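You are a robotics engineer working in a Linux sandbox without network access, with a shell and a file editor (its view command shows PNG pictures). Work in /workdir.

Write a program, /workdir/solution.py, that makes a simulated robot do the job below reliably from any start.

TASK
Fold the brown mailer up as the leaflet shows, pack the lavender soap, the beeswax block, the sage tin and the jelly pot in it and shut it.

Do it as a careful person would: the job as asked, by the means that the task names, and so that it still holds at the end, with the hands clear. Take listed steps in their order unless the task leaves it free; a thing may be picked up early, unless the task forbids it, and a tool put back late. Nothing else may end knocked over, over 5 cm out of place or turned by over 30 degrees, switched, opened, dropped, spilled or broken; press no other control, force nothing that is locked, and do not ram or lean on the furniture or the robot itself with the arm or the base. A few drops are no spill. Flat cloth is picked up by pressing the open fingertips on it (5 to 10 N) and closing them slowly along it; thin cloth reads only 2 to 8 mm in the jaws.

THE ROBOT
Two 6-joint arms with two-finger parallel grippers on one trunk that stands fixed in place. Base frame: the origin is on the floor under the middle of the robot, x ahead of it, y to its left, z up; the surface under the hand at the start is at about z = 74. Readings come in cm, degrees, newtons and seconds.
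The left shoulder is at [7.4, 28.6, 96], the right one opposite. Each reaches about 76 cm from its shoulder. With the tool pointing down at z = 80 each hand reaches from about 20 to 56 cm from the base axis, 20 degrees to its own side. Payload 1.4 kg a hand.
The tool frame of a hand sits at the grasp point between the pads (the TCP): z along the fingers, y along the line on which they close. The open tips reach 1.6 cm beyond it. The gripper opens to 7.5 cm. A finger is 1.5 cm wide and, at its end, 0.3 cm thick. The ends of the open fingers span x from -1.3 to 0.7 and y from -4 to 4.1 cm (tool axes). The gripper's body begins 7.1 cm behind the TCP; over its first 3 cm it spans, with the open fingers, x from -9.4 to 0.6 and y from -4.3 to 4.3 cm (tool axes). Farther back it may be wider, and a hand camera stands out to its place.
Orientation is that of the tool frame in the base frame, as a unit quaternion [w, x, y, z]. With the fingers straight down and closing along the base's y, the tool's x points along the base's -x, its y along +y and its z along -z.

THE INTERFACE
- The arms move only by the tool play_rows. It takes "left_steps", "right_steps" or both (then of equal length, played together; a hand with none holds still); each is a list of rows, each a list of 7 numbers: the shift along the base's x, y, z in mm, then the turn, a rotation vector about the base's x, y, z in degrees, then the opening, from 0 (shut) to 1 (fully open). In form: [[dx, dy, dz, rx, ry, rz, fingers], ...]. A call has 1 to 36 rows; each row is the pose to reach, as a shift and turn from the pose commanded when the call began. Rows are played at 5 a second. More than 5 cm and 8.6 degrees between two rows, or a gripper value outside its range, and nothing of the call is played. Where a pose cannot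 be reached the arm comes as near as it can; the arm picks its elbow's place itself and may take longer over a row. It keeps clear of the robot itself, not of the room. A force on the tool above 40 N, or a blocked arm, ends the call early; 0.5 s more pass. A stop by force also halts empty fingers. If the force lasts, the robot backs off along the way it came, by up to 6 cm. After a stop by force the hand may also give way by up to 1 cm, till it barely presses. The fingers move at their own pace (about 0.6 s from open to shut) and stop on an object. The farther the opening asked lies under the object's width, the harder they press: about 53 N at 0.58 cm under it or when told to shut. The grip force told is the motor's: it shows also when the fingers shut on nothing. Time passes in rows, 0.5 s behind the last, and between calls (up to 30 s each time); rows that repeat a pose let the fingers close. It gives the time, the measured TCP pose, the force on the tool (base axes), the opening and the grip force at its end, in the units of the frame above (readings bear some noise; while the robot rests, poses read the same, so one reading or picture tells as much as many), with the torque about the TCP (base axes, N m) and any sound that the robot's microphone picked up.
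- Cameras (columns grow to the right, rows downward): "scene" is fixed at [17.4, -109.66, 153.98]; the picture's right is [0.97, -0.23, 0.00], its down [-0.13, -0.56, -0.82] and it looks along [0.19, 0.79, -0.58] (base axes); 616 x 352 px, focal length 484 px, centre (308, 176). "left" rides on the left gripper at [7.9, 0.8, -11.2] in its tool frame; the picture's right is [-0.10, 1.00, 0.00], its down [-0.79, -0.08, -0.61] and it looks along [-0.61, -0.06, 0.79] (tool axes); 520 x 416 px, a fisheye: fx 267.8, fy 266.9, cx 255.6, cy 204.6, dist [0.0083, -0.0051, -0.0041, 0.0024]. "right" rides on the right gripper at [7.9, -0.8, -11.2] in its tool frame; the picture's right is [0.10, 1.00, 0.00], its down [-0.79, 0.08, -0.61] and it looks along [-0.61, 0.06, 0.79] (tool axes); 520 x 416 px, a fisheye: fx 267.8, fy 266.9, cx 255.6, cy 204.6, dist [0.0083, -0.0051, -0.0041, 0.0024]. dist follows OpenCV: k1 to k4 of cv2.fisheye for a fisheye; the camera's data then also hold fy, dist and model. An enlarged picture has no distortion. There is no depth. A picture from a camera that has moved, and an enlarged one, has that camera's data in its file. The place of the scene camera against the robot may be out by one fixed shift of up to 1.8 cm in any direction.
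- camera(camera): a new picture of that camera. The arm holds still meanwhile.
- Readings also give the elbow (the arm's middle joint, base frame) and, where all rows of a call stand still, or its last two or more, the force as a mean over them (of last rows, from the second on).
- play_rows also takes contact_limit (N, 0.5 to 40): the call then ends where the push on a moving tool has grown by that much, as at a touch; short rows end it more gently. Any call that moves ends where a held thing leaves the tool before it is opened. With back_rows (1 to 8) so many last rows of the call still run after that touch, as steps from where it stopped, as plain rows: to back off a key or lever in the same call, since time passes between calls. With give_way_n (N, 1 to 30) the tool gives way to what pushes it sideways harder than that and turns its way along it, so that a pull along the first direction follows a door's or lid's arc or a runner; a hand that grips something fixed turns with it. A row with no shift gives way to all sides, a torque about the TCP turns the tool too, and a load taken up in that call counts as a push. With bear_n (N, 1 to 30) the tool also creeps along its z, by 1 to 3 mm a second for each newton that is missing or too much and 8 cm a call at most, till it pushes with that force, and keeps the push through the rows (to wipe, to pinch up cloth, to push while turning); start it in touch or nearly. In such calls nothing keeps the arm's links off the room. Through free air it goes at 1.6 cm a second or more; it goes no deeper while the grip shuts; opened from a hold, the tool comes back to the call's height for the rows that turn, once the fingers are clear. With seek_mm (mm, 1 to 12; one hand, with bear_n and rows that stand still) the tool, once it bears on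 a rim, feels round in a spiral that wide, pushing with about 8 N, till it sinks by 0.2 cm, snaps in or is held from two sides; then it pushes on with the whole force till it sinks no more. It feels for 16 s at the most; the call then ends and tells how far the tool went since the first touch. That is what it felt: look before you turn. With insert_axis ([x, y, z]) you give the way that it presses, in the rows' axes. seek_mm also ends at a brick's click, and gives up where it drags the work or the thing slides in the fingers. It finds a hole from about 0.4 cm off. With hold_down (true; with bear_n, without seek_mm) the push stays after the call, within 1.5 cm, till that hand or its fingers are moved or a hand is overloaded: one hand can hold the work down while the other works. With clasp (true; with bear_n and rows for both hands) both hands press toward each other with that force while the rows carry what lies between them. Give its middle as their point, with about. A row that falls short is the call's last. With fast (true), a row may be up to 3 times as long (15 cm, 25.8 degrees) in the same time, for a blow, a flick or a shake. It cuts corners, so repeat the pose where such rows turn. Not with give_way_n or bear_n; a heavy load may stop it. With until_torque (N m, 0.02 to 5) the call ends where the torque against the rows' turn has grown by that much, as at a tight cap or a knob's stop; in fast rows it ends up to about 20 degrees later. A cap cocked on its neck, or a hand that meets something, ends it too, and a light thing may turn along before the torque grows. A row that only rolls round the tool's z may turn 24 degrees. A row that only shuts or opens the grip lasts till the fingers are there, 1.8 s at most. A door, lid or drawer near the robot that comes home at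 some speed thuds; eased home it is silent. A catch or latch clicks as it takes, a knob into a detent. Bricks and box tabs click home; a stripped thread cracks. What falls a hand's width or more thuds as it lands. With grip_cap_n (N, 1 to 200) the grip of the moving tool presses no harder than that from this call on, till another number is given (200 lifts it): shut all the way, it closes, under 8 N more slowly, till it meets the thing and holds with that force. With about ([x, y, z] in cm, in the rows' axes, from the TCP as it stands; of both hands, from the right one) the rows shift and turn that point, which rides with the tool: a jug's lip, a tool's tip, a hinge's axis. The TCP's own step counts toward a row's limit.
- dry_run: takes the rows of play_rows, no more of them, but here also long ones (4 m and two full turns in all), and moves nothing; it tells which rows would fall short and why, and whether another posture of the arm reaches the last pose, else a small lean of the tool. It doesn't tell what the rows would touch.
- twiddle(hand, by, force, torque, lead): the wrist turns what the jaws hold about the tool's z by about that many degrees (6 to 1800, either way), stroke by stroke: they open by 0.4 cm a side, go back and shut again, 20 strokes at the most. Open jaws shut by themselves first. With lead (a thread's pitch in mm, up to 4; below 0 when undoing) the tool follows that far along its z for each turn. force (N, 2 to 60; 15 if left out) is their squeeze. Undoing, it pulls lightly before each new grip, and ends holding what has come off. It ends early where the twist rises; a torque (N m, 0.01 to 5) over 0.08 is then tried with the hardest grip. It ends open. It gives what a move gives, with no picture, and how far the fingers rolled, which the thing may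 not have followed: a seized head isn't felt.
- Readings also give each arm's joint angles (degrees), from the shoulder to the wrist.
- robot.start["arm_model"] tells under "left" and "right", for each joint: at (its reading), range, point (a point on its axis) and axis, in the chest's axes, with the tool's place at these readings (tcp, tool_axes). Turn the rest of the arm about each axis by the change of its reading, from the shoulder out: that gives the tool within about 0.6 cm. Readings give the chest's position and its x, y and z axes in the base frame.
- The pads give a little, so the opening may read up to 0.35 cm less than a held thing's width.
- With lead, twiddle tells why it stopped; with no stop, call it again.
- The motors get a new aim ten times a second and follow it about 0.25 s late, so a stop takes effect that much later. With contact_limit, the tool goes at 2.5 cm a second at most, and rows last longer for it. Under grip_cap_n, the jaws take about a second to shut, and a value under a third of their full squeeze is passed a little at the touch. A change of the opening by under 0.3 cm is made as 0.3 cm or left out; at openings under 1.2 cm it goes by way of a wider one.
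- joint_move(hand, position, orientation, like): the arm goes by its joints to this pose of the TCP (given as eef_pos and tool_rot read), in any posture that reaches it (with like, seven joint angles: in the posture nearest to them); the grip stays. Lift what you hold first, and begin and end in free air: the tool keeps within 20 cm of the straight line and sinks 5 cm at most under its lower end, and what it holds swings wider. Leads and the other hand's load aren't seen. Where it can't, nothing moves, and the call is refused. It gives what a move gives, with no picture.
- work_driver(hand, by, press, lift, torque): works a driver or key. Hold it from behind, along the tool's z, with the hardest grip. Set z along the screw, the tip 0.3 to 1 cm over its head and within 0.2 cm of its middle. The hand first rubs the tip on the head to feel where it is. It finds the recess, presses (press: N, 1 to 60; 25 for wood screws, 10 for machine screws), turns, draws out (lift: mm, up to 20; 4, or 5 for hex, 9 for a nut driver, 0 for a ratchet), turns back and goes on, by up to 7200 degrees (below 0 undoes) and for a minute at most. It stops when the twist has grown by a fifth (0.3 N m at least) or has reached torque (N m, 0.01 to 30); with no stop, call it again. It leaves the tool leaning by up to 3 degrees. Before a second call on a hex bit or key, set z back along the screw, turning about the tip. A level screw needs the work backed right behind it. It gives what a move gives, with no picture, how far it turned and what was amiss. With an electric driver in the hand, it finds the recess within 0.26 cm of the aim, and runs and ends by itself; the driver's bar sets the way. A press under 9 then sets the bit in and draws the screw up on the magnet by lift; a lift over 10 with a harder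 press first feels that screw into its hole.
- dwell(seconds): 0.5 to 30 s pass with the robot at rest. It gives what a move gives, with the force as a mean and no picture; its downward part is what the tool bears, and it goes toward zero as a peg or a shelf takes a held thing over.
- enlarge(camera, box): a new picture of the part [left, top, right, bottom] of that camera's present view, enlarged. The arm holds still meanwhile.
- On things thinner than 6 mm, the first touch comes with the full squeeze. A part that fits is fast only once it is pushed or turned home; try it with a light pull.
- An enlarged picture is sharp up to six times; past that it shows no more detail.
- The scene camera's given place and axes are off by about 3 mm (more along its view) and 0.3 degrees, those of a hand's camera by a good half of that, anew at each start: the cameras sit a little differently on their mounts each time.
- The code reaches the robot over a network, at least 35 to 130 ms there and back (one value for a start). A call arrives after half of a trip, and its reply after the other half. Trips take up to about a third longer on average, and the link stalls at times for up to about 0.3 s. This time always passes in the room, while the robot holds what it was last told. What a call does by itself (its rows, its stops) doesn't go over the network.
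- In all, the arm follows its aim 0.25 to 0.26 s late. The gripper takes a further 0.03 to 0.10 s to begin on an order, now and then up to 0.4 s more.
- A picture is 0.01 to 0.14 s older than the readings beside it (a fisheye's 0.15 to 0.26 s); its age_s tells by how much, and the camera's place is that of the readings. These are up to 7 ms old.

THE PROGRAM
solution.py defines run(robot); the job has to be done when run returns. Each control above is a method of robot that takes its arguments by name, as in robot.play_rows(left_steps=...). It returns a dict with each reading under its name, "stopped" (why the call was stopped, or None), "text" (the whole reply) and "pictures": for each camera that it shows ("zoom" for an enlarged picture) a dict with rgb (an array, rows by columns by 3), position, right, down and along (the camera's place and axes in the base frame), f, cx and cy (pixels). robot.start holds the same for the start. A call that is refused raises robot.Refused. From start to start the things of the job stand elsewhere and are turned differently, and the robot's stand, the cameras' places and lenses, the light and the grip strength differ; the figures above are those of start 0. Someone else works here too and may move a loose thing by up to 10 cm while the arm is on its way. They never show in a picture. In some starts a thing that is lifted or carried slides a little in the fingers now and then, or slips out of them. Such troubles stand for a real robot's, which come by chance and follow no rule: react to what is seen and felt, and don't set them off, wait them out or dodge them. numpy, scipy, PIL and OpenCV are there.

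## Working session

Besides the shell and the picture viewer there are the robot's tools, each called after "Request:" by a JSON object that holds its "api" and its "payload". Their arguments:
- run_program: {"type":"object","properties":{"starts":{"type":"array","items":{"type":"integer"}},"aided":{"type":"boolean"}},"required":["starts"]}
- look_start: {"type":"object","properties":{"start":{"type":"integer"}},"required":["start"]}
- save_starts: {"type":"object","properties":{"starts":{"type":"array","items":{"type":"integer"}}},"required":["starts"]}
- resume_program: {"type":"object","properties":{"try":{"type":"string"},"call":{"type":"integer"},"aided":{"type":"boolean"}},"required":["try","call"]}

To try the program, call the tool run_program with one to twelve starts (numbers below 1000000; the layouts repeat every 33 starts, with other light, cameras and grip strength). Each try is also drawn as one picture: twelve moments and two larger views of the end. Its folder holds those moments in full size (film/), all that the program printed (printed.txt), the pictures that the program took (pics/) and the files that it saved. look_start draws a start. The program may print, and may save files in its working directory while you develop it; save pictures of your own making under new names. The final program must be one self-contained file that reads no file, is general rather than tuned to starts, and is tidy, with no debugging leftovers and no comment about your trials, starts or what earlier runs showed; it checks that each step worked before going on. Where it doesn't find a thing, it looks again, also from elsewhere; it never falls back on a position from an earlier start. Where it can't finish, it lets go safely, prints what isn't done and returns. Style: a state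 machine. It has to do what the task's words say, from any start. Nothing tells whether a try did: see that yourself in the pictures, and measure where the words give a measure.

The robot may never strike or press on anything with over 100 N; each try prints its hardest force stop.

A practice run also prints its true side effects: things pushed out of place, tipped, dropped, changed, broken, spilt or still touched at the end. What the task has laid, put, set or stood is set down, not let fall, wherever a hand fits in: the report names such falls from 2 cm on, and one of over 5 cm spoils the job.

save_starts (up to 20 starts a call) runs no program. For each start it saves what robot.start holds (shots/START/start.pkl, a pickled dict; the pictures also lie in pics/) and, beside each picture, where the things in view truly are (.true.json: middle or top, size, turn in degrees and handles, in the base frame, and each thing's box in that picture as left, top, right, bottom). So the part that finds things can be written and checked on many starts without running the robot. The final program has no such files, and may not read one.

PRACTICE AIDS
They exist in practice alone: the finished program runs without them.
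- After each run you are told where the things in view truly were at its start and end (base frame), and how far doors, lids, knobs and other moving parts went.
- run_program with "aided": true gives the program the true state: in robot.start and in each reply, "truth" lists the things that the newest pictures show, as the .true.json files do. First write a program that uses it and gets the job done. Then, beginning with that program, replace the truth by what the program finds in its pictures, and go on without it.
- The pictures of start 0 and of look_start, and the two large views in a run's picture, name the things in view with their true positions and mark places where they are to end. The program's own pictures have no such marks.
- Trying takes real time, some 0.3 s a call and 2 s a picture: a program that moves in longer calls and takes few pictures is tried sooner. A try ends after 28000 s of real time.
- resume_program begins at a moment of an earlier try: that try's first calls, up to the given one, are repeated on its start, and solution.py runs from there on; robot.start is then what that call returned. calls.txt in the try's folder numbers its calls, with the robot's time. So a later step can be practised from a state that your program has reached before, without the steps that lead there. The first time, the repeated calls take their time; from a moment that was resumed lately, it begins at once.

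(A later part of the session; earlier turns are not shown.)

```bash
cd /workdir/dev; cat x_base.py x_h.py
```

```text
import json, pickle
class Log:
    """dev wrapper: records every call"""
    def __init__(s, robot):
        s.r = robot; s.start = robot.start; s.Refused = robot.Refused; s.log = []; s.last = robot.start
        s.f = open('log.pkl', 'wb'); s.n = 0; s.add('start', {}, robot.start)
    def add(s, name, kw, r):
        pickle.dump(dict(n=s.n, name=name, kw=kw, r={k: v for k, v in r.items() if k != 'pictures'}), s.f); s.f.flush()
    def __getattr__(s, name):
        def call(**kw):
            r = getattr(s.r, name)(**kw); s.n += 1; s.add(name, kw, r); s.last = r
            return r
        return call

np.set_printoptions(precision=1, suppress=True, linewidth=200)
TN = {'front wall': 'front', 'back wall': 'back', 'lid': 'lid', 'tuck flap': 'tuck'}
for _s, _n in (('L', 'left'), ('R', 'right')):
    TN.update({_n + ' outer wall': 'outer' + _s, _n + ' wall top': 'top' + _s, _n + ' inner wall': 'inner' + _s, _n + ' front ear': 'frontear' + _s, _n + ' back ear': 'backear' + _s, _n + ' lid wing': 'wing' + _s})
def truth_of(r):
    T = {t['name']: t for t in r.get('truth', [])}
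    return T.get('brown mailer'), {TN[n[13:]]: t['now'] for n, t in T.items() if n[13:] in TN}
def tell(b, tag, *sides):
    m, a = truth_of(b.robot.last)
    s = ' '.join('%s %s>%s F%s w%.1f' % (h[0], apply(inverse(b.belief.box) @ b.tool(h), [0, 0, TIP]), apply(inverse(b.belief.box) @ b.aimed(h), [0, 0, TIP]), np.round(b.arms[h].force), b.arms[h].width) for h in sides)
    snd = [l for l in b.robot.last['text'].split('\n') if 'sound' in l or 'heard' in l]
    say('#%d' % b.robot.n, tag, s, '|', m and '%s %d %d' % (m['centre'], m['yaw'] + 90, m['tilt']), {k: round(v, 1) if abs(v) < 10 else round(v) for k, v in a.items() if abs(v) > 2}, b.robot.last['stopped'] or '', *snd)
def zoom(b, point=None, size=45):
    c = b.scene
    p = (b.belief.box[:3, 3] + [0, 0, 4] if point is None else apply(b.belief.box, point)) - c['position']; z = p @ c['along']
    u = c['cx'] + c['f'] * (p @ c['right']) / z; v = c['cy'] + c['f'] * (p @ c['down']) / z; w = max(52, c['f'] * size / z / 2)
    return b.robot.enlarge(camera='scene', box=[int(max(0, u - w)), int(max(0, v - w * .57)), int(min(616, u + w)), int(min(352, v + w * .57))])
def dev_start(robot):
    b = Body(Log(robot)); b.scene = {k: v for k, v in robot.start['pictures']['scene'].items() if k != 'rgb'}; m, _ = truth_of(robot.start)
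    b.belief.box = flat_pose(m['centre'][0], m['centre'][1], m['yaw'] + 90)
    for i, s in ((36, .5), (37, .5), (41, .01)): b.belief.reset(i, s)
    return b
def dump_obj(o):
    if isinstance(o, (Belief, Chain, Arm)) or type(o).__name__ in ('Goods', 'Item'): return ('OBJ', type(o).__name__, {k: dump_obj(v) for k, v in o.__dict__.items()})
    if isinstance(o, dict): return {k: dump_obj(v) for k, v in o.items()}
    return o
def load_obj(o):
    if isinstance(o, tuple) and len(o) == 3 and isinstance(o[0], str) and o[0] == 'OBJ':
        r = object.__new__(globals()[o[1]]); r.__dict__.update({k: load_obj(v) for k, v in o[2].items()}); return r
    if isinstance(o, dict): return {k: load_obj(v) for k, v in o.items()}
    return o
def save_state(b, tag):
    d = {k: dump_obj(v) for k, v in b.__dict__.items() if k not in ('robot', 'reply', 'shots')}
    pickle.dump((d, b.robot.n, {k: v for k, v in b.robot.last.items() if k != 'pictures'}), open('state_%s.pkl' % tag, 'wb'))
    say('STATE', tag, 'at call', b.robot.n)
def resume(robot, cls=None):
    import base64, zlib
    d, n, last = pickle.loads(zlib.decompress(base64.b64decode(STATE)))
    b = object.__new__(cls or Body); b.__dict__.update({k: load_obj(v) for k, v in d.items()}); b.robot = Log(robot); b.robot.n = n; b.robot.last = last; b.reply = last; b.shots = {}
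    return b
def say(*a):
    with open('say.txt', 'a') as f: print(*a, file=f)

def dev_look(self, side):
    shot = self.shoot(side); prior = self.belief
    self.belief, share = observe(prior, shot)
    m, a = truth_of(self.robot.last); B = self.belief
    pickle.dump((dump_obj(prior), {k: v for k, v in shot.items() if k != 'view'}, {k: v for k, v in self.robot.last['pictures'][side].items()}, m, a), open('look_%d.pkl' % self.robot.n, 'wb'))
    say('   #%d look %s %s' % (self.robot.n, side[0], share and round(share, 2)), B.box[:2, 3], '%.1f' % yaw_of(B.box), ' '.join('%s %.0f~%.0f(%s)' % (k, v, B.doubts[k], '%.0f' % a[k] if k in a else '?') for k, v in B.angles.items() if prior.doubts[k] > 2.6))
    return share
Body.look = dev_look
def pad(tip, along, back, push, width):
    "the trailing finger's inner pad ends at tip"
    T = hand(tip, along, back)
    return T @ pose(p=[0, np.sign(T[:3, 1] @ push) * width / 2, 0])
def dirn(u, v):
    "finger direction leaning by u degrees toward +u and v toward +v"
    return unit([np.tan(np.radians(u)), np.tan(np.radians(v)), -1])
def go(b, paths, **kw):
    return b.move({h: [w.carried(b.belief.box) for w in ways(p)] for h, p in paths.items()}, **kw)
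def sync(b, spread=3):
    m, a = truth_of(b.robot.last)
    for k, v in a.items(): b.belief.expect(k, v, spread if abs(v) > 1 else .2)
def up(T, z): return pose(p=z * Z) @ T
def here(b, side): return inverse(b.belief.box) @ b.tool(side)
def press(b, side, T, force=18, height=CARD):
    go(b, {side: Way(up(T, -.3), None, -4 * Z)}, speed=.7); m = b.felt(side, TABLE + height)
    go(b, {side: Way(here(b, side), None, -force * Z)}); say('press miss %.2f' % m)
def let_go(b, side, z=3):
    T = here(b, side); go(b, {side: [T, up(T, z)]}, speed=1.2)
def tip_of(b, side): return apply(here(b, side), TIP * Z)
def flick(b, w, name, e, hd, back, F=4., fw=10, top=45):
    "friction lift"
    p = heading(hd); e = np.array([*e, .05])
    L = lambda tip: pad(tip, unit(-Z + np.tan(np.radians(fw)) * p), heading(back), p, 3)
    trav(b, w, Way(L(e - .9 * p + 1.5 * Z), 3)); b.settle([w]); b.belief.nudged(.2, .7); b.look(w)
    go(b, {w: [L(e - .9 * p - .5 * Z)]}, speed=.5); go(b, {w: Way(L(e - .9 * p), 3, -6 * Z)}, leading=0); m = b.felt(w, TABLE)
    for f in (4, 2.5, 1, -.5, -2):
        go(b, {w: Way(L(e), 3, F * p - f * Z)}, speed=.5, leading=0); d = (here(b, w)[:3, 3] - L(e)[:3, 3]) @ p; tell(b, 'slide %.1f d=%.2f' % (f, d), w)
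        if d > 0: break
    def arc(psi, f):
        T = panel_poses({name: psi})[name]
        return Way(L(apply(T, e)), 3, f * T[:3, :3] @ p + 4 * Z)
    go(b, {w: [arc(8, F), arc(25, F), arc(top, F)]}, speed=.8, ramp=4, leading=0); tell(b, 'lifted', w)
    T = here(b, w); go(b, {w: [T, pose(p=-4 * p) @ T]}, speed=1.2); tell(b, 'off', w)
def units(phi): return min(phi, 14) + .37 * max(phi - 14, 0)
def wall_way(e, phi, r, v, along, back, k=.03, off=.4):
    "e=+1 back wall, -1 front wall"
    a = np.radians(phi); out = np.array([e * np.cos(a), 0, np.sin(a)]); n = np.array([-e * np.sin(a), 0, np.cos(a)])
    return Way(hand(np.array([6.15 * e, v, .14]) + r * out - off * n, along, back), 0, k * 19 * units(phi) / r * n)
def spatula(s, e, lean=62, yaw=22, width=4):
    a = np.cos(np.radians(yaw)) * leaning(-90 * s, lean) + np.sin(np.radians(yaw)) * e * X
    return lambda tip: pad(tip, a, -e * X, Z, width)
def wall_pt(e, phi, r, v, off=.14):
    a = np.radians(phi); out = np.array([e * np.cos(a), 0, np.sin(a)]); n = np.array([-e * np.sin(a), 0, np.cos(a)])
    return np.array([6.15 * e, v, .14]) + r * out - off * n, 19 * (units(phi) + 3) / r * n
def insist(b, w, T, f, extra, k, tag='', rounds=3, speed=.7, grip=None):
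    "go to T pushing with k*f + extra; raise k until the tip is there along f"
    n = unit(f)
    for i in range(rounds):
        go(b, {w: Way(T, grip, k * f + extra)}, speed=speed)
        lag = apply(T, TIP * Z) - tip_of(b, w); d = lag @ n
        if abs(d) < .35 or (d < 0 and i): break
        k = np.clip(k + 2.2 * d / np.linalg.norm(f), 0, 22 / np.linalg.norm(f))
        if d < 0: break
    tell(b, '%s k=%.3f F=%.1f lag=%.1f n=%d' % (tag, k, k * np.linalg.norm(f), d, i), w)
    return k
def hold_at(b, o, u, v, s, force=28, look=False, du=10, dv=25, grip=0, cam=-120):
    H = hand([u, v, CARD + .25], dirn(du, dv * s), heading(cam * s))
    go(b, {o: Way(up(H, 3), grip)}); b.settle([o], .3)
    if look: b.look(o)
    press(b, o, H, force); tell(b, 'hold', o)
def truth_box(b):
    m, a = truth_of(b.robot.last)
    b.belief.box = flat_pose(m['centre'][0], m['centre'][1], m['yaw'] + 90)
    for i, s in ((36, .15), (37, .15), (41, .008)): b.belief.reset(i, s)
    sync(b, 1.5)
def rest_of(most): return .63 * max(most - 14, 0)
def strain(phi, most): return phi - rest_of(max(phi, most))
def wall_at(e, phi, r, v, off):
    a = np.radians(phi); out = np.array([e * np.cos(a), 0, np.sin(a)]); n = np.array([-e * np.sin(a), 0, np.cos(a)])
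    return np.array([6.15 * e, v, .14]) + r * out - off * n, n
def shove(b, w, o, wws, share=.6, speed=.8):
    "worker along ways; the holder leans against the level part of the push"
    H = inverse(b.belief.box) @ b.aimed(o); fz = b.arms[o].push[2]
    go(b, {w: wws, o: [Way(H, None, [-share * x.push[0], -share * x.push[1], fz]) for x in wws]}, speed=speed)
def on_panel(b, name, p, angles=None):
    T = panel_poses(angles or b.belief.angles)[name]; return apply(T, [*p, CARD / 2]), T[:3, :3]
def pinch(b, w, width=0): go(b, {w: Way(inverse(b.belief.box) @ b.aimed(w), width)}, hold=3)
def trav(b, side, way):
    import time; t = time.time(); ok = b.travel(side, ways(way)[0].carried(b.belief.box), np.zeros((0, 3)))
    if not ok or time.time() - t > 8: say('travel', side, ok, '%.1fs' % (time.time() - t), b.reply['text'][:200] if not ok else '')
def hold_at(b, o, u, v, s, force=28, look=False, du=10, dv=25, grip=0, cam=-120):
    H = hand([u, v, CARD + .25], dirn(du, dv * s), heading(cam * s))
    trav(b, o, Way(up(H, 3), grip)); b.settle([o], .3)
    if look: b.look(o)
    press(b, o, H, force); tell(b, 'hold', o)
def overfold(b, w, o, s, most, to):
    hold_at(b, o, -1, -14.5 * s, s, 28, du=5, dv=32, cam=-170)
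    F = lambda tip: hand(tip, dirn(0, -58 * s), -X)
    def at(phi, r=11, v=10.5, off=.6):
        p, n = wall_at(1, phi, r, v * s, off); return Way(F(p), 0, 35 * max(0, strain(phi, most)) / strain(max(phi, most), most) / r * n)
    a = rest_of(most) - 14
    trav(b, w, at(a, v=17)); b.settle([w]); b.look(w); go(b, {w: at(a)})
    shove(b, w, o, [at(p) for p in np.linspace(a, to, 8)[1:]]); tell(b, 'pushed', w, o); zoom(b)
    most = to; a = rest_of(most) - 14
    shove(b, w, o, [at(p) for p in np.linspace(to, a, 5)[1:]] + [at(a, v=17)]); let_go(b, o, 4); b.belief.expect('back', a + 10, 9); b.belief.nudged(.5, 2); b.look(w); b.look(o); tell(b, 'relaxed', w)
def ear_way(angles, name, psi, s, e, h=3.3, r=4.3, off=.4, most=0, M=10):
    T = panel_poses({**angles, name: psi})[name]; tip = apply(T, [e * (6.15 + h), s * (9.5 + r), -off])
    return Way(hand(tip, dirn(np.interp(psi, [0, 150], [8, 22]) * (e > 0), -np.interp(psi, [0, 90], [50, 42]) * s), [.36 if e > 0 else 0, s, 0]), 0, M / r * max(0, strain(psi, most)) / max(30, strain(max(psi, most), most)) * T[:3, 2])
def fold_ear(b, w, o, name, s, e, to=150):
    A = b.belief.angles; W = lambda p, **k: ear_way(A, name, p, s, e, **k)
    trav(b, w, W(-12, r=8.5)); b.settle([w]); b.look(w); A = b.belief.angles
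    go(b, {w: W(-12)}, speed=1); tell(b, 'behind', w)
    shove(b, w, o, [W(p) for p in np.linspace(0, to / 2, 5)], speed=1); tell(b, 'half', w)
    shove(b, w, o, [W(p) for p in np.linspace(to / 2, to, 5)[1:]], speed=1); tell(b, 'over', w); zoom(b)
    shove(b, w, o, [W(p, most=to) for p in np.linspace(to, rest_of(to) - 20, 5)[1:]], speed=1)
    go(b, {w: pose(p=[0, 5 * s, 3]) @ here(b, w)}); b.belief.expect(name, rest_of(to), 15); b.belief.nudged(.3, 1); b.look(w); tell(b, 'ear done', w)
def flap_way(side, al, be, lean, w, F, r=4.3, u=-1, off=.15):
    s = 1 if side == 'L' else -1; T = panel_poses({'outer' + side: al, 'top' + side: be / 2, 'inner' + side: be / 2})['inner' + side]
    n = T[:3, 2]; t = -s * T[:3, 1] * np.interp(al + be, [150, 200], [.4, 0])
    return Way(pad(apply(T, [u, s * (16.81 + r), -off]), dirn(3, -lean * s), -X, s * Y, w), w, F * (n + t))
def back_way(phi, s, most, r=8.5, v=7, off=.5, M=35):
    p, n = wall_at(1, phi, r, v * s, off)
    return Way(hand(p, dirn(np.interp(phi, [90, 150], [-18, 0]), -np.interp(phi, [100, 160], [56, 35]) * s), -X), 0, M * max(0, strain(phi, most)) / strain(max(phi, most), most) / r * n)
```

```bash
cd /workdir/dev; for f in x_e14.py x_e15.py x_e18.py x_e21.py x_e22.py chk.py; do echo "#### $f"; cat $f; done
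```

```text
#### x_e14.py
def hold_at(b, o, u, v, s, force=28, look=False):
    H = hand([u, v, CARD + .25], dirn(10, 25 * s), heading(-120 * s))
    go(b, {o: Way(up(H, 3), 0)})
    if look: b.settle([o]); b.look(o)
    press(b, o, H, force); tell(b, 'hold', o)
def run(robot):
    b = dev_start(robot); w, o, s = 'left', 'right', 1
    go(b, {'left': hand([-2, 12, 16], dirn(5, -10), heading(160)), 'right': hand([-2, -12, 16], dirn(5, 10), heading(200))})
    b.look('left'); b.look('right')
    hold_at(b, o, 3, -3, s, look=True)
    flick(b, w, 'backearL', (8.9, 15.2), -90, 180, top=50); sync(b)
    let_go(b, o); hold_at(b, o, 9.5, -11, s, 18)
    save_state(b, 'a')
    S = spatula(1, 1, 64, 15, 5)
    go(b, {w: [Way(S([11, 18, 3]), 5), S([11, 16.5, .7])]}, speed=1.5); b.settle([w]); b.look(w)
    go(b, {w: [S([11, 15.3, .2]), S([11, 14, .2]), S([11, 11, .4])]}, speed=.7); zoom(b); tell(b, 'under', w)
    for v, z in ((9.8, .7), (8.5, .7), (7.5, .7)):
        go(b, {w: S([11, v, z])}, speed=.5); zoom(b); tell(b, 'under', w)
    b.shoot(w)
    let_go(b, o, 4); tell(b, 'free', w); hold_at(b, o, 1.5, -1, s, 28); zoom(b); tell(b, 'held', w)
    save_state(b, 'b')
    k = .045
    for phi in (20, 35, 50):
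        t, f = wall_pt(1, phi, 5, 7.8); k = insist(b, w, S(t), f, 0 * Z, k, 'push %d' % phi); zoom(b)
    go(b, {w: [S(wall_pt(1, 18, 5, 8)[0]), S([11, 12, 2]), S([11, 17.5, 2])]}, speed=1); zoom(b); tell(b, 'off', w); sync(b)
    save_state(b, 'c')
#### x_e15.py
def run(robot):
    b = resume(robot); w, o, s = 'left', 'right', 1
    truth_box(b); let_go(b, o, 3); hold_at(b, o, -1, 3, s, 32, du=20)
    F = lambda tip, du=0, dv=-62: hand(tip, dirn(du, dv), -X)
    go(b, {w: [Way(F([16, 19, 4]), 0), F([16, 16, 1.2])]}, speed=1.5); b.settle([w]); b.look(w)
    go(b, {w: F([16, 10.8, .9])}, speed=.7); tell(b, 'under', w); zoom(b)
    k, most = 1.5, 43
    def at(phi, r, v, T=F, off=.6):
        p, n = wall_at(1, phi, r, v, off); return Way(T(p), 0, k * max(0, strain(phi, most)) / r * n)
    for phi in (30, 50, 65, 80):
        shove(b, w, o, [at(phi, 10.3, 10.3)]); tell(b, 'push %d' % phi, w, o)
    zoom(b); most = 75
    shove(b, w, o, [at(55, 10.3, 10.3), at(25, 10.3, 10.3)]); tell(b, 'relaxed', w)
    shove(b, w, o, [at(20, 7.5, 8)]); tell(b, 'moved', w); zoom(b)
    for phi in (45, 70, 90, 110):
        shove(b, w, o, [at(phi, 7.5, 7.5, lambda p: F(p, 0, -55))]); tell(b, 'push %d' % phi, w, o)
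    zoom(b); b.robot.dwell(seconds=20); tell(b, 'dwelt', w, o); most = 110
    shove(b, w, o, [at(80, 7.5, 7.5), at(48, 7.5, 7.5), at(45, 7.5, 17)]); tell(b, 'relaxed', w); zoom(b)
    save_state(b, 'a')
#### x_e18.py
def overfold(b, w, o, s, most, to):
    hold_at(b, o, -1, -14.5 * s, s, 28, du=5, dv=32, cam=-170)
    F = lambda tip: hand(tip, dirn(0, -58 * s), -X)
    def at(phi, r=11, v=10.5, off=.6):
        p, n = wall_at(1, phi, r, v * s, off); return Way(F(p), 0, 35 * max(0, strain(phi, most)) / strain(max(phi, most), most) / r * n)
    a = rest_of(most) - 14
    trav(b, w, at(a, v=17)); b.settle([w]); b.look(w); go(b, {w: at(a)})
    shove(b, w, o, [at(p) for p in np.linspace(a, to, 8)[1:]]); tell(b, 'pushed', w, o); zoom(b)
    most = to; a = rest_of(most) - 14
    shove(b, w, o, [at(p) for p in np.linspace(to, a, 5)[1:]] + [at(a, v=17)]); let_go(b, o, 4); b.belief.expect('back', a + 10, 9); b.belief.nudged(.5, 2); b.look(w); b.look(o); tell(b, 'relaxed', w)
def run(robot):
    b = resume(robot); w, o, s = 'left', 'right', 1
    truth_box(b); let_go(b, o, 5)
    overfold(b, w, o, s, 98, 137)
    trav(b, o, hand([-4, -24, 14], dirn(5, 32), heading(-170)))
    p, R = on_panel(b, 'wingL', (19.5, 11.6), {**b.belief.angles, 'wingL': 8}); out = R @ X; a = unit(-R[:, 1] * np.cos(.6) - out * np.sin(.6))
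    G = hand(p, a, -out)
    trav(b, w, Way(pose(p=-6 * a) @ G, 5)); b.settle([w]); b.look(w)
    go(b, {w: G}, speed=1); b.settle([w], .25); pinch(b, w); tell(b, 'pinched', w); zoom(b)
    goal = flat_pose(41, 0, 0); T = here(b, w)
    b.move({w: [up(b.belief.box @ T, .5), up(goal @ T, .5), goal @ T]}, speed=1.5); b.belief.box = goal; b.settle([w], .3); b.belief.nudged(1, 3); b.look(w); b.look(o); tell(b, 'carried', w); zoom(b)
    save_state(b, 'a')
    T = here(b, w); go(b, {w: up(about(T[:3, 3], Y, 8) @ T, 2.2)}, speed=1); b.settle([w], .3); zoom(b); tell(b, 'tilted', w)
    P = lambda tip, lean=34, g=7.5: pad(tip, leaning(5, lean), heading(-85), X, g)
    trav(b, o, Way(P([-14.5, -4, 6]), 7.5)); go(b, {o: P([-14, -4, .6])}); b.settle([o]); go(b, {o: P([-11.2, -4, .4])}, speed=.7); b.settle([o], .2); zoom(b); tell(b, 'under', o)
    go(b, {w: T}, speed=1); pinch(b, w, 5); go(b, {w: pose(p=-7 * a) @ G}); tell(b, 'released', w); zoom(b)
    save_state(b, 'b')
    w, o, s = o, w, -s
    hold_at(b, o, 1.5, 4, s, 32, du=3, dv=32, cam=-90); zoom(b)
    def at(phi, most=0, r=4.6):
        p, n = wall_at(-1, phi, r, -4, .14); g = np.interp(phi, [20, 60], [7.5, 3]); lean = np.interp(phi, [60, 140], [34, 20])
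        if phi < 54:
            p = wall_at(-1, phi, 6.23, -4, .14)[0] + (6.23 - r) * leaning(0, 34); n = unit(n + .8 * X)
        return Way(P(p, lean, g), g, 42 * max(0, strain(phi, most)) / strain(max(phi, most), most) / r * n)
    for phi in (35, 60, 90, 120, 150):
        shove(b, w, o, [at(phi - 15), at(phi)]); tell(b, 'push %d' % phi, w, o); zoom(b)
    shove(b, w, o, [at(125, 150), at(100, 150), at(70, 150)]); go(b, {w: pose(p=[-1, 0, 5]) @ here(b, w)}); b.belief.expect('front', 80, 12); b.belief.nudged(.5, 2); b.look(w); zoom(b); tell(b, 'relaxed', w)
    save_state(b, 'd')
#### x_e21.py
def run(robot):
    b = resume(robot); w, o, s = 'left', 'right', 1
    truth_box(b); b.belief.expect('back', 73, 1); b.belief.expect('front', 0, .2)

    P = lambda tip, lean=43, g=7.5: pad(tip, leaning(15, lean), heading(-75), X, g)
    K = lambda phi, r=9: hand(wall_at(1, phi, r, 4, -.45)[0], dirn(35, -10), Y)
    trav(b, w, Way(K(92), 0)); b.settle([w], .3)
    trav(b, o, Way(P([-13.6, -4, 1.6], 40), 7.5)); b.settle([o]); b.look(o); go(b, {o: P([-13.6, -4, 1.5], 40)}); b.settle([o])

    go(b, {w: [K(p) for p in (75, 65, 55, 42)]}, speed=.8); b.settle([w], .3); tell(b, 'rocked', w); zoom(b)
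    go(b, {o: P([-9.4, -4, 1.5])}, speed=.8, contact_limit=12); tell(b, 'under', o); zoom(b); b.shoot(o)
    go(b, {w: [K(p) for p in (55, 65, 75, 90)]}, speed=.8); tell(b, 'released', w, o)
    w, o, s = o, w, -s
    Hh = hand([.8, 3.5, CARD + .25], dirn(3, -21), heading(125))
    go(b, {o: [up(Hh, 3), up(Hh, 1)]}, speed=1.5); b.settle([o], .3); go(b, {o: Way(Hh, None, -28 * Z)}); tell(b, 'held', o, w); zoom(b)
    save_state(b, 'a')
    def at(phi, most=0, r=5.0):
        p, n = wall_at(-1, phi, r, -4, .14); g = np.interp(phi, [25, 50], [6, 2.4]); lean = np.interp(phi, [60, 140], [43, 48])
        if phi < 47: p = wall_at(-1, phi, 6.23, -4, .14)[0] + np.interp(phi, [20, 47], [3, 1.23]) * leaning(0, 43); n = unit(n + .4 * X)
        return Way(P(p, lean, g), g, 33 * max(0, strain(phi, most)) / max(strain(max(phi, most), most), 14) / r * n)
    for ph in ((40, 50), (60, 75), (90, 105), (120, 135), (150,)):
        shove(b, w, o, [at(p) for p in ph]); tell(b, 'push %d' % ph[-1], w, o); zoom(b)
    shove(b, w, o, [at(125, 150), at(100, 150), at(72, 150)]); go(b, {w: pose(p=[-2, 0, 3]) @ here(b, w)}); b.belief.expect('front', 80, 12); b.belief.nudged(.7, 3); b.look(w); tell(b, 'relaxed', w)
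    let_go(b, o, 3); trav(b, o, hand([-2, 22, 16], dirn(0, -30), Y)); b.belief.expect('back', 70, 8); b.look(o)
    save_state(b, 'b')
    w, o, s = 'left', 'right', 1
    hold_at(b, o, 0, -4.5, s, 24, du=0, dv=28, cam=-90, look=True)
    fold_ear(b, w, o, 'frontearL', 1, -1); fold_ear(b, w, o, 'backearL', 1, 1); zoom(b)
    save_state(b, 'c')
#### x_e22.py
def run(robot):
    b = resume(robot); w, o, s, S = 'left', 'right', 1, 'L'
    truth_box(b); let_go(b, o, 2)
    hold_at(b, o, -2.5, -3, s, 24, du=8, dv=15, cam=180)
    p = -s * Y; e = np.array([-.5, 22.87 * s, .05]); L = lambda tip: pad(tip, unit(-Z + np.tan(np.radians(10)) * p), -X, p, 3)
    trav(b, w, Way(L(e - .9 * p + 1.5 * Z), 3)); b.settle([w]); b.belief.nudged(.2, .7); b.look(w)
    go(b, {w: [L(e - .9 * p - .5 * Z)]}, speed=.5); go(b, {w: Way(L(e - .9 * p), 3, -6 * Z)}, leading=0); m = b.felt(w, TABLE); F = 4
    for f in (4, 2.5, 1, -.5, -2):
        go(b, {w: Way(L(e), 3, F * p - f * Z)}, speed=.5, leading=0); d = (here(b, w)[:3, 3] - L(e)[:3, 3]) @ p; tell(b, 'slide %.1f d=%.2f' % (f, d), w)
        if d > 0: break
    def arc(al, be, f, z, dz=0):
        T = panel_poses({'outer' + S: al, 'top' + S: be / 2, 'inner' + S: be / 2})['inner' + S]
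        return Way(L(apply(T, e) - dz * Z), 3, f * p + z * Z)
    go(b, {w: [arc(3, 4, F, 4), arc(10, 12, F, 4), arc(25, 16, F, 3)]}, speed=.8, ramp=4, leading=0); tell(b, 'lifted', w); zoom(b)
    go(b, {w: [arc(40, 16, 3.5, 2, .2), arc(55, 16, 3, 1, .6), arc(70, 16, 2.5, 0, 1), arc(85, 16, 2.5, 0, 1.4)]}, speed=1.2); tell(b, 'up', w); zoom(b)
    go(b, {w: [arc(60, 10, 1, 0, 1.4), arc(35, 4, 0, 0, 1), up(arc(30, 4, 0, 0).T, 3)]}, speed=1.5); tell(b, 'off', w)
    b.belief.expect('outer' + S, 45, 10); b.belief.expect('top' + S, 2, 2.5); b.belief.expect('inner' + S, 2, 2.5)
    W = lambda *a, **k: flap_way(S, *a, **k)
    trav(b, w, W(25, 4, 35, 0, 0, r=8)); b.settle([w], .3); b.look(w)
    save_state(b, 'a')
    for row in (((30, 4, 35, 0, 0), (60, 8, 32, 0, 1.5), (88, 18, 28, 0, 3)), ((92, 35, 22, 0, 5), (92, 55, 15, 0, 6)), ((92, 72, 8, 3, 6), (92, 88, 0, 6.8, 6)), ((91, 105, 0, 6.2, 6), (90, 120, 0, 5, 6)), ((90, 135, 0, 4.1, 5), (90, 150, 0, 3.1, 4)), ((90, 165, 0, 2.1, 2), (90, 180, 0, .9, 0))):
        shove(b, w, o, [W(*a) for a in row]); tell(b, 'roll %d' % row[-1][1], w); zoom(b)
    go(b, {w: W(90, 180, 0, .6, 0)}, hold=3); tell(b, 'squeezed', w)
    for dv in (.6, -.6, 0): go(b, {w: pose(p=dv * Y) @ W(90, 180, 0, .6, 0).T}, speed=.5); tell(b, 'wiggle', w)
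    go(b, {w: Way(W(90, 180, 0, .9, 0).T, 4)}, hold=2); let_go(b, w, 8); tell(b, 'open', w); zoom(b); b.shoot(w)
    save_state(b, 'b')
#### chk.py
from kin import *
BEL=Belief(CH)
def chk(tag,side,Ts,angles,w=0,other=None,ow=0,box=flat_pose(41.5,0,0),skip=()):
    "min clearances of a list of poses (box frame); angles may be a list"
    Ts=Ts if isinstance(Ts,list) else [Ts]; A=angles if isinstance(angles,list) else [angles]*len(Ts); W=w if isinstance(w,list) else [w]*len(Ts)
    q=None; ms=[]; pl=[]; hh=[]; tb=[]; near={}; Q=[]
    if other is not None:
        qo,mo=ik(OTHER[side],box@other); co,ro=arm_balls(BEL,OTHER[side],qo,ow)
    for T,a,ww in zip(Ts,A,W):
        q,m=ik(side,box@T,q); ms.append(m); Q.append(q)
        if m<=-90: q=None; continue
        c,r=arm_balls(BEL,side,q,ww); pl.append(room_to_plate(c,r)[0]); tb.append((c[0,:,2]-r)[6:].min()-TABLE)
        if other is not None: hh.append(room_between(c,r,co[0],ro)[0])
        for n in NAMES:
            if n in skip: continue
            d=(cKDTree(mailer_points(box,a,[n])).query(c[0])[0]-r-.14).min()
            if d<1.0: near[n]=min(near.get(n,9),round(float(d),1))
    print('%-14s ik %s j%d plate %.1f table %.1f hands %s %s'%(tag,np.array(ms).astype(int),1+np.argmin(np.minimum(np.array(Q)-CH[side].range[:,0],CH[side].range[:,1]-np.array(Q)).min(0)),min(pl,default=0),min(tb,default=0),hh and '%.1f'%min(hh),near))
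def H(u,v,s,du,dv,cam): return hand([u,v,.3],dirn(du,dv*s),heading(cam*s))
def cmdq(side,way,box,q=None):
    w=way.carried(box); q,m=ik(side,w.T,q); T,points,axes=CH[side].forward(q)
    return q,q+np.degrees(np.cross(axes,apply(T,TIP*Z)-points)@w.push/100/JOINT_STIFFNESS),m
def duo(ws,wway,hway,box,share=.6):
    "clearance actual / commanded-commanded / commanded-actual, plate (commanded), ik"
    out=[]; q=None
    for w in wway:
        q,qc,m=cmdq(ws,w,box,q); h,hc,mh=cmdq(OTHER[ws],Way(hway.T,0,[-share*w.push[0],-share*w.push[1],hway.push[2]]),box)
        B=lambda s,q,g:(lambda c,r:(c[0],r))(*arm_balls(BEL,s,q,g or 0))
        a,ac,o,oc=B(ws,q,w.grip),B(ws,qc,w.grip),B(OTHER[ws],h,hway.grip),B(OTHER[ws],hc,hway.grip)
        out.append((room_between(*a,*o),room_between(*ac,*oc),room_between(*ac,*o),room_to_plate(*ac),min(m,mh)))
    return np.min(out,axis=0)
```

```bash
cd /workdir/dev; cat src/b_kin.py src/f_plan.py; cat kin.py build.py
```

```text
# ---------------------------------------------------------------- arms

class Chain:
    """Kinematics of one arm, from the model that the robot tells."""

    def __init__(self, model, chest):
        used = [i for i, a in enumerate(model['axis']) if np.linalg.norm(a) > 0.5]
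        self.used = used
        self.at = np.array(model['at'], float)[used]
        self.range = np.array(model['range'], float)[used]
        self.points = apply(chest, np.array(model['point'], float)[used])
        self.axes = np.array([unit(model['axis'][i]) for i in used]) @ chest[:3, :3].T
        self.tool = chest @ pose(Rot.from_matrix(np.array(model['tool_axes']).T).as_matrix(), model['tcp'])

    def forward(self, q):
        """Tool pose, and a point and the direction of each joint's axis."""
        T, points, axes = np.eye(4), [], []
        for point, axis, angle in zip(self.points, self.axes, q - self.at):
            points.append(apply(T, point))
            axes.append(T[:3, :3] @ axis)
            T = T @ about(point, axis, angle)
        return T @ self.tool, np.array(points), np.array(axes)

    def forward_many(self, Q):
        """The same for many postures at once."""
        R, p, points, axes = np.tile(np.eye(3), (len(Q), 1, 1)), np.zeros((len(Q), 3)), [], []
        for point, axis, angles in zip(self.points, self.axes, np.radians(Q - self.at).T):
            points.append(R @ point + p)
            axes.append(R @ axis)
            R = R @ Rot.from_rotvec(angles[:, None] * axis).as_matrix()
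            p = points[-1] - R @ point
        return R @ self.tool[:3, :3], R @ self.tool[:3, 3] + p, np.stack(points, 1), np.stack(axes, 1)

    def jacobian(self, q):
        T, points, axes = self.forward(q)
        return T, np.vstack([np.cross(axes, T[:3, 3] - points).T, axes.T])

    def solve(self, goal, q=None):
        """Joint angles for a tool pose, and how far (degrees) they stay from their ends; below 0 if out of reach."""
        if q is None:
            q = np.array([0, 30, 80, 60, 90, 0], float)
            out = goal[:2, 3] - self.points[0, :2]
            q[0] = np.degrees(np.arctan2(out[1], out[0])) * self.axes[0, 2]
        q = np.array(q, float)
        for _ in range(60):
            T, J = self.jacobian(q)
            miss = np.r_[goal[:3, 3] - T[:3, 3], 20 * rotvec(goal[:3, :3] @ T[:3, :3].T)]
            if np.linalg.norm(miss) < 0.02:
                return q, min((q - self.range[:, 0]).min(), (self.range[:, 1] - q).min())
            J[3:] *= 20
            step = np.degrees(np.linalg.solve(J.T @ J + 2.0 * np.eye(6), J.T @ miss))
            q = q + step * min(1.0, 25 / np.abs(step).max())
            q[5] = wrap(q[5])
        return q, -90.0


def make_chains(start):
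    chest = pose(np.array(start['chest axes'], float).T, start['chest position'])
    return {side: Chain(start['arm_model'][side], chest) for side in ('left', 'right')}


# ---------------------------------------------------------------- keeping clear of things

PLATE_FRONT, PLATE_TOP = 15.0, 90.5
BLADE = ((1.2, -0.5, 0.4), (0.0, -1.5, 0.55), (-1.5, -2.8, 1.0), (-3.0, -4.0, 1.5), (-4.4, -5.4, 2.1), (-5.6, -8.2, 2.3))


def hand_balls(width):
    """Balls (x, y, z, radius; tool frame) that fill the hand, the fingers first."""
    fingers = [(x, s * min(width / 2 + t / 2, 4.3 - t / 2), z, max(t / 2, 0.3))
               for z, far, t in BLADE for s in (1, -1)
               for x in np.linspace(0.65 - max(t / 2, 0.3), far, 2 + int(-far / 1.8))]
    body = [(x, y, -7.55, 1.25) for x in (-8.3, -5.7, -3.1, -0.5) for y in (-3.2, -1.1, 1.1, 3.2)]
    wrist = [(-4.45, 0, z, 3.2) for z in (-11.0, -14.5, -18.0)]
    camera = [(7.9, 0, -11.2, 2.2), (4.5, 0, -11.3, 1.0), (2.5, 0, -11.3, 1.0), (0, 0, -11.3, 1.5)]
    return np.array(fingers + body + wrist + camera), len(fingers)


def arm_balls(belief, side, Q, width, load=None):
    """Centres (postures, balls, 3) and radii of the balls that fill hand and forearm."""
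    joints, foot, tip = belief.errors(side)
    R, p, points, axes = belief.chains[side].forward_many(np.atleast_2d(Q) + joints)
    balls, _ = hand_balls(width)
    if load is not None:
        balls = np.vstack([balls, load])
    s = np.linspace(0, 1, 6)[None, :, None]
    centres = np.concatenate([np.einsum('nij,mj->nmi', R, balls[:, :3] + tip) + p[:, None],
                              points[:, 2:3] * (1 - s) + points[:, 3:4] * s,
                              points[:, 4:5] + 1.5 * axes[:, 4:5]], axis=1) + foot
    return centres, np.r_[balls[:, 3], 6.5, 6.5, 6.0, 5.2, 4.4, 4.4, 4.0]


def make_panel_points(step=0.7):
    grid = np.stack(np.meshgrid(np.arange(-13, 31, step), np.arange(-24, 24, step)), -1).reshape(-1, 2)
    points = {}
    for i, name in enumerate(NAMES):
        inner = grid[inside_outline(PANELS[name][3], grid)]
        points[name] = np.vstack([np.c_[inner, np.full(len(inner), CARD / 2)], EDGE_PLACE[EDGE_PANEL == i]])
    return points


PANEL_POINTS = make_panel_points()


def mailer_points(box, angles, names=NAMES):
    poses = panel_poses(angles)
    return np.vstack([apply(box @ poses[name], PANEL_POINTS[name]) for name in names])


def room_to_plate(centres, radii):
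    beyond = np.maximum(centres[..., [0, 2]] - (PLATE_FRONT, PLATE_TOP), 0)
    return (np.linalg.norm(beyond, axis=-1) - radii).min(axis=-1)


def room_between(centres, radii, others, other_radii):
    d = np.linalg.norm(centres[..., :, None, :] - others[..., None, :, :], axis=-1)
    return (d - radii[:, None] - other_radii).min(axis=(-1, -2))


class Route:
    """Finds a way in joint space that keeps one arm off the table, the robot and a cloud of points."""

    def __init__(self, belief, side, width, cloud, other, load=None):
        self.belief, self.side, self.width, self.load = belief, side, width, load
        self.tree, self.other = cKDTree(cloud), other
        self.range = belief.chains[side].range + (6, -6)
        self.random = np.random.default_rng(0)

    def room(self, Q):
        """Per posture: room (cm) to the things, the table, the robot's plate and the other arm."""
        centres, radii = arm_balls(self.belief, self.side, Q, self.width, self.load)
        things = (self.tree.query(centres, distance_upper_bound=12.0)[0] - radii).min(axis=1)
        table = (centres[..., 2] - radii).min(axis=1) - TABLE
        return np.c_[things, table, room_to_plate(centres, radii), room_between(centres, radii, *self.other)]

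    def free(self, a, b):
        count = 2 + int(np.abs(b - a) @ (0.9, 0.9, 0.8, 0.5, 0.4, 0.25) / 1.2)
        Q = a + np.linspace(0, 1, count)[:, None] * (b - a)
        need = np.tile((2.2, 2.0, 1.0, 3.5), (count, 1))
        for end, room in self.ends:
            away = np.abs(Q - end) @ (0.7, 0.7, 0.6, 0.4, 0.3, 0.15)
            need = np.minimum(need, room - 0.25 + 0.12 * np.maximum(away[:, None] - 3, 0))
        return (self.room(Q[::4]) >= need[::4]).all() and (self.room(Q) >= need).all()

    def find(self, start, goal):
        self.ends = list(zip((start, goal), self.room(np.array([start, goal]))))
        if self.free(start, goal):
            return [start, goal]
        trees = [[[start]], [[goal]]]
        for attempt in range(700):
            mine, theirs = trees[attempt % 2], trees[1 - attempt % 2]
            spread = np.array([14, 14, 16, 18, 18, 20]) * min(0.4 + attempt / 60, 2.0)
            aim = start + self.random.random() * (goal - start) + spread * self.random.normal(size=6)
            aim = np.clip(aim, *self.range.T)
            branch = min(mine, key=lambda path: np.abs(path[-1] - aim).sum())
            reach = np.abs(aim - branch[-1]).max()
            aim = branch[-1] + (aim - branch[-1]) * min(1.0, self.random.uniform(4, 40) / reach)
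            if not self.free(branch[-1], aim):
                continue
            mine.append(branch + [aim])
            for path in sorted(theirs, key=lambda path: np.abs(path[-1] - aim).sum())[:2]:
                if self.free(aim, path[-1]):
                    whole = mine[-1] + path[::-1]
                    return self.shortened(whole if attempt % 2 == 0 else whole[::-1])
        return None

    def shortened(self, path):
        for _ in range(2):
            path = [a + s * (b - a) for a, b in zip(path, path[1:]) for s in (0, 0.5)] + [path[-1]]
            short, i = [path[0]], 0
            while i < len(path) - 1:
                i = next((j for j in range(len(path) - 1, i + 1, -1) if self.free(path[i], path[j])), i + 1)
                short.append(path[i])
            path = short
        return path
from lib import *
exec(open('/workdir/dev/x_h.py').read())
exec(open('/workdir/dev/src/e_body.py').read())
CH=make_chains(load_start(15))
def ik(side,T,q=None): return CH[side].solve(T,q)
def hand_points(w):
    P=[]
    for s in(1,-1):
        for z,x,t in((1.6,-.6,.3),(0,-1.9,.55),(-1,-2.8,.8),(-3,-4.7,1.5),(-4.5,-6.4,2.1),(-5.5,-9.4,2.3)):
            for xx in(x,(x+.65)/2,.65):
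                for y in(w/2,min(w/2+t,4.4)): P.append((xx,s*y,z))
    P+=[(x,y,z) for x in(-9.4,-4.4,.6) for y in(-4.3,0,4.3) for z in(-6.5,-8.6)]
    P+=[(7.9+a,b,-11.2+c) for a in(-1.3,1.3) for b in(-2,2) for c in(-1.3,1.3)]
    P+=[(-4.45+2.85*np.cos(a),2.85*np.sin(a),z) for a in np.arange(8)*np.pi/4 for z in(-12,-18.5)]
    return np.array(P)
def low(T,w,skip=0):
    P=hand_points(w); P=P[P[:,2]<-.5]; return apply(T,P)[:,2].min()
import sys,glob
def text(extra=()):
    return ''.join(open(f).read() for f in sorted(glob.glob('/workdir/dev/src/*.py')))+''.join('\n\n'+open(f).read() for f in extra)
if __name__=='__main__':
    import base64,zlib
    args=[a for a in sys.argv[1:] if ':' not in a]; t=text(['/workdir/dev/x_base.py']+['/workdir/dev/'+a for a in args] if args else [])
    for a in sys.argv[1:]:
        if ':' in a:
            k,tag=a.split(':'); f=glob.glob('/workdir/runs/%s*/state_%s.pkl'%(k,tag))[0]
            import pickle; print(f, 'call', pickle.load(open(f,'rb'))[1])
            t+='\nSTATE=%r\n'%base64.b64encode(zlib.compress(open(f,'rb').read()))
    compile(t,'solution.py','exec')
    open('/workdir/solution.py','w').write(t)
```

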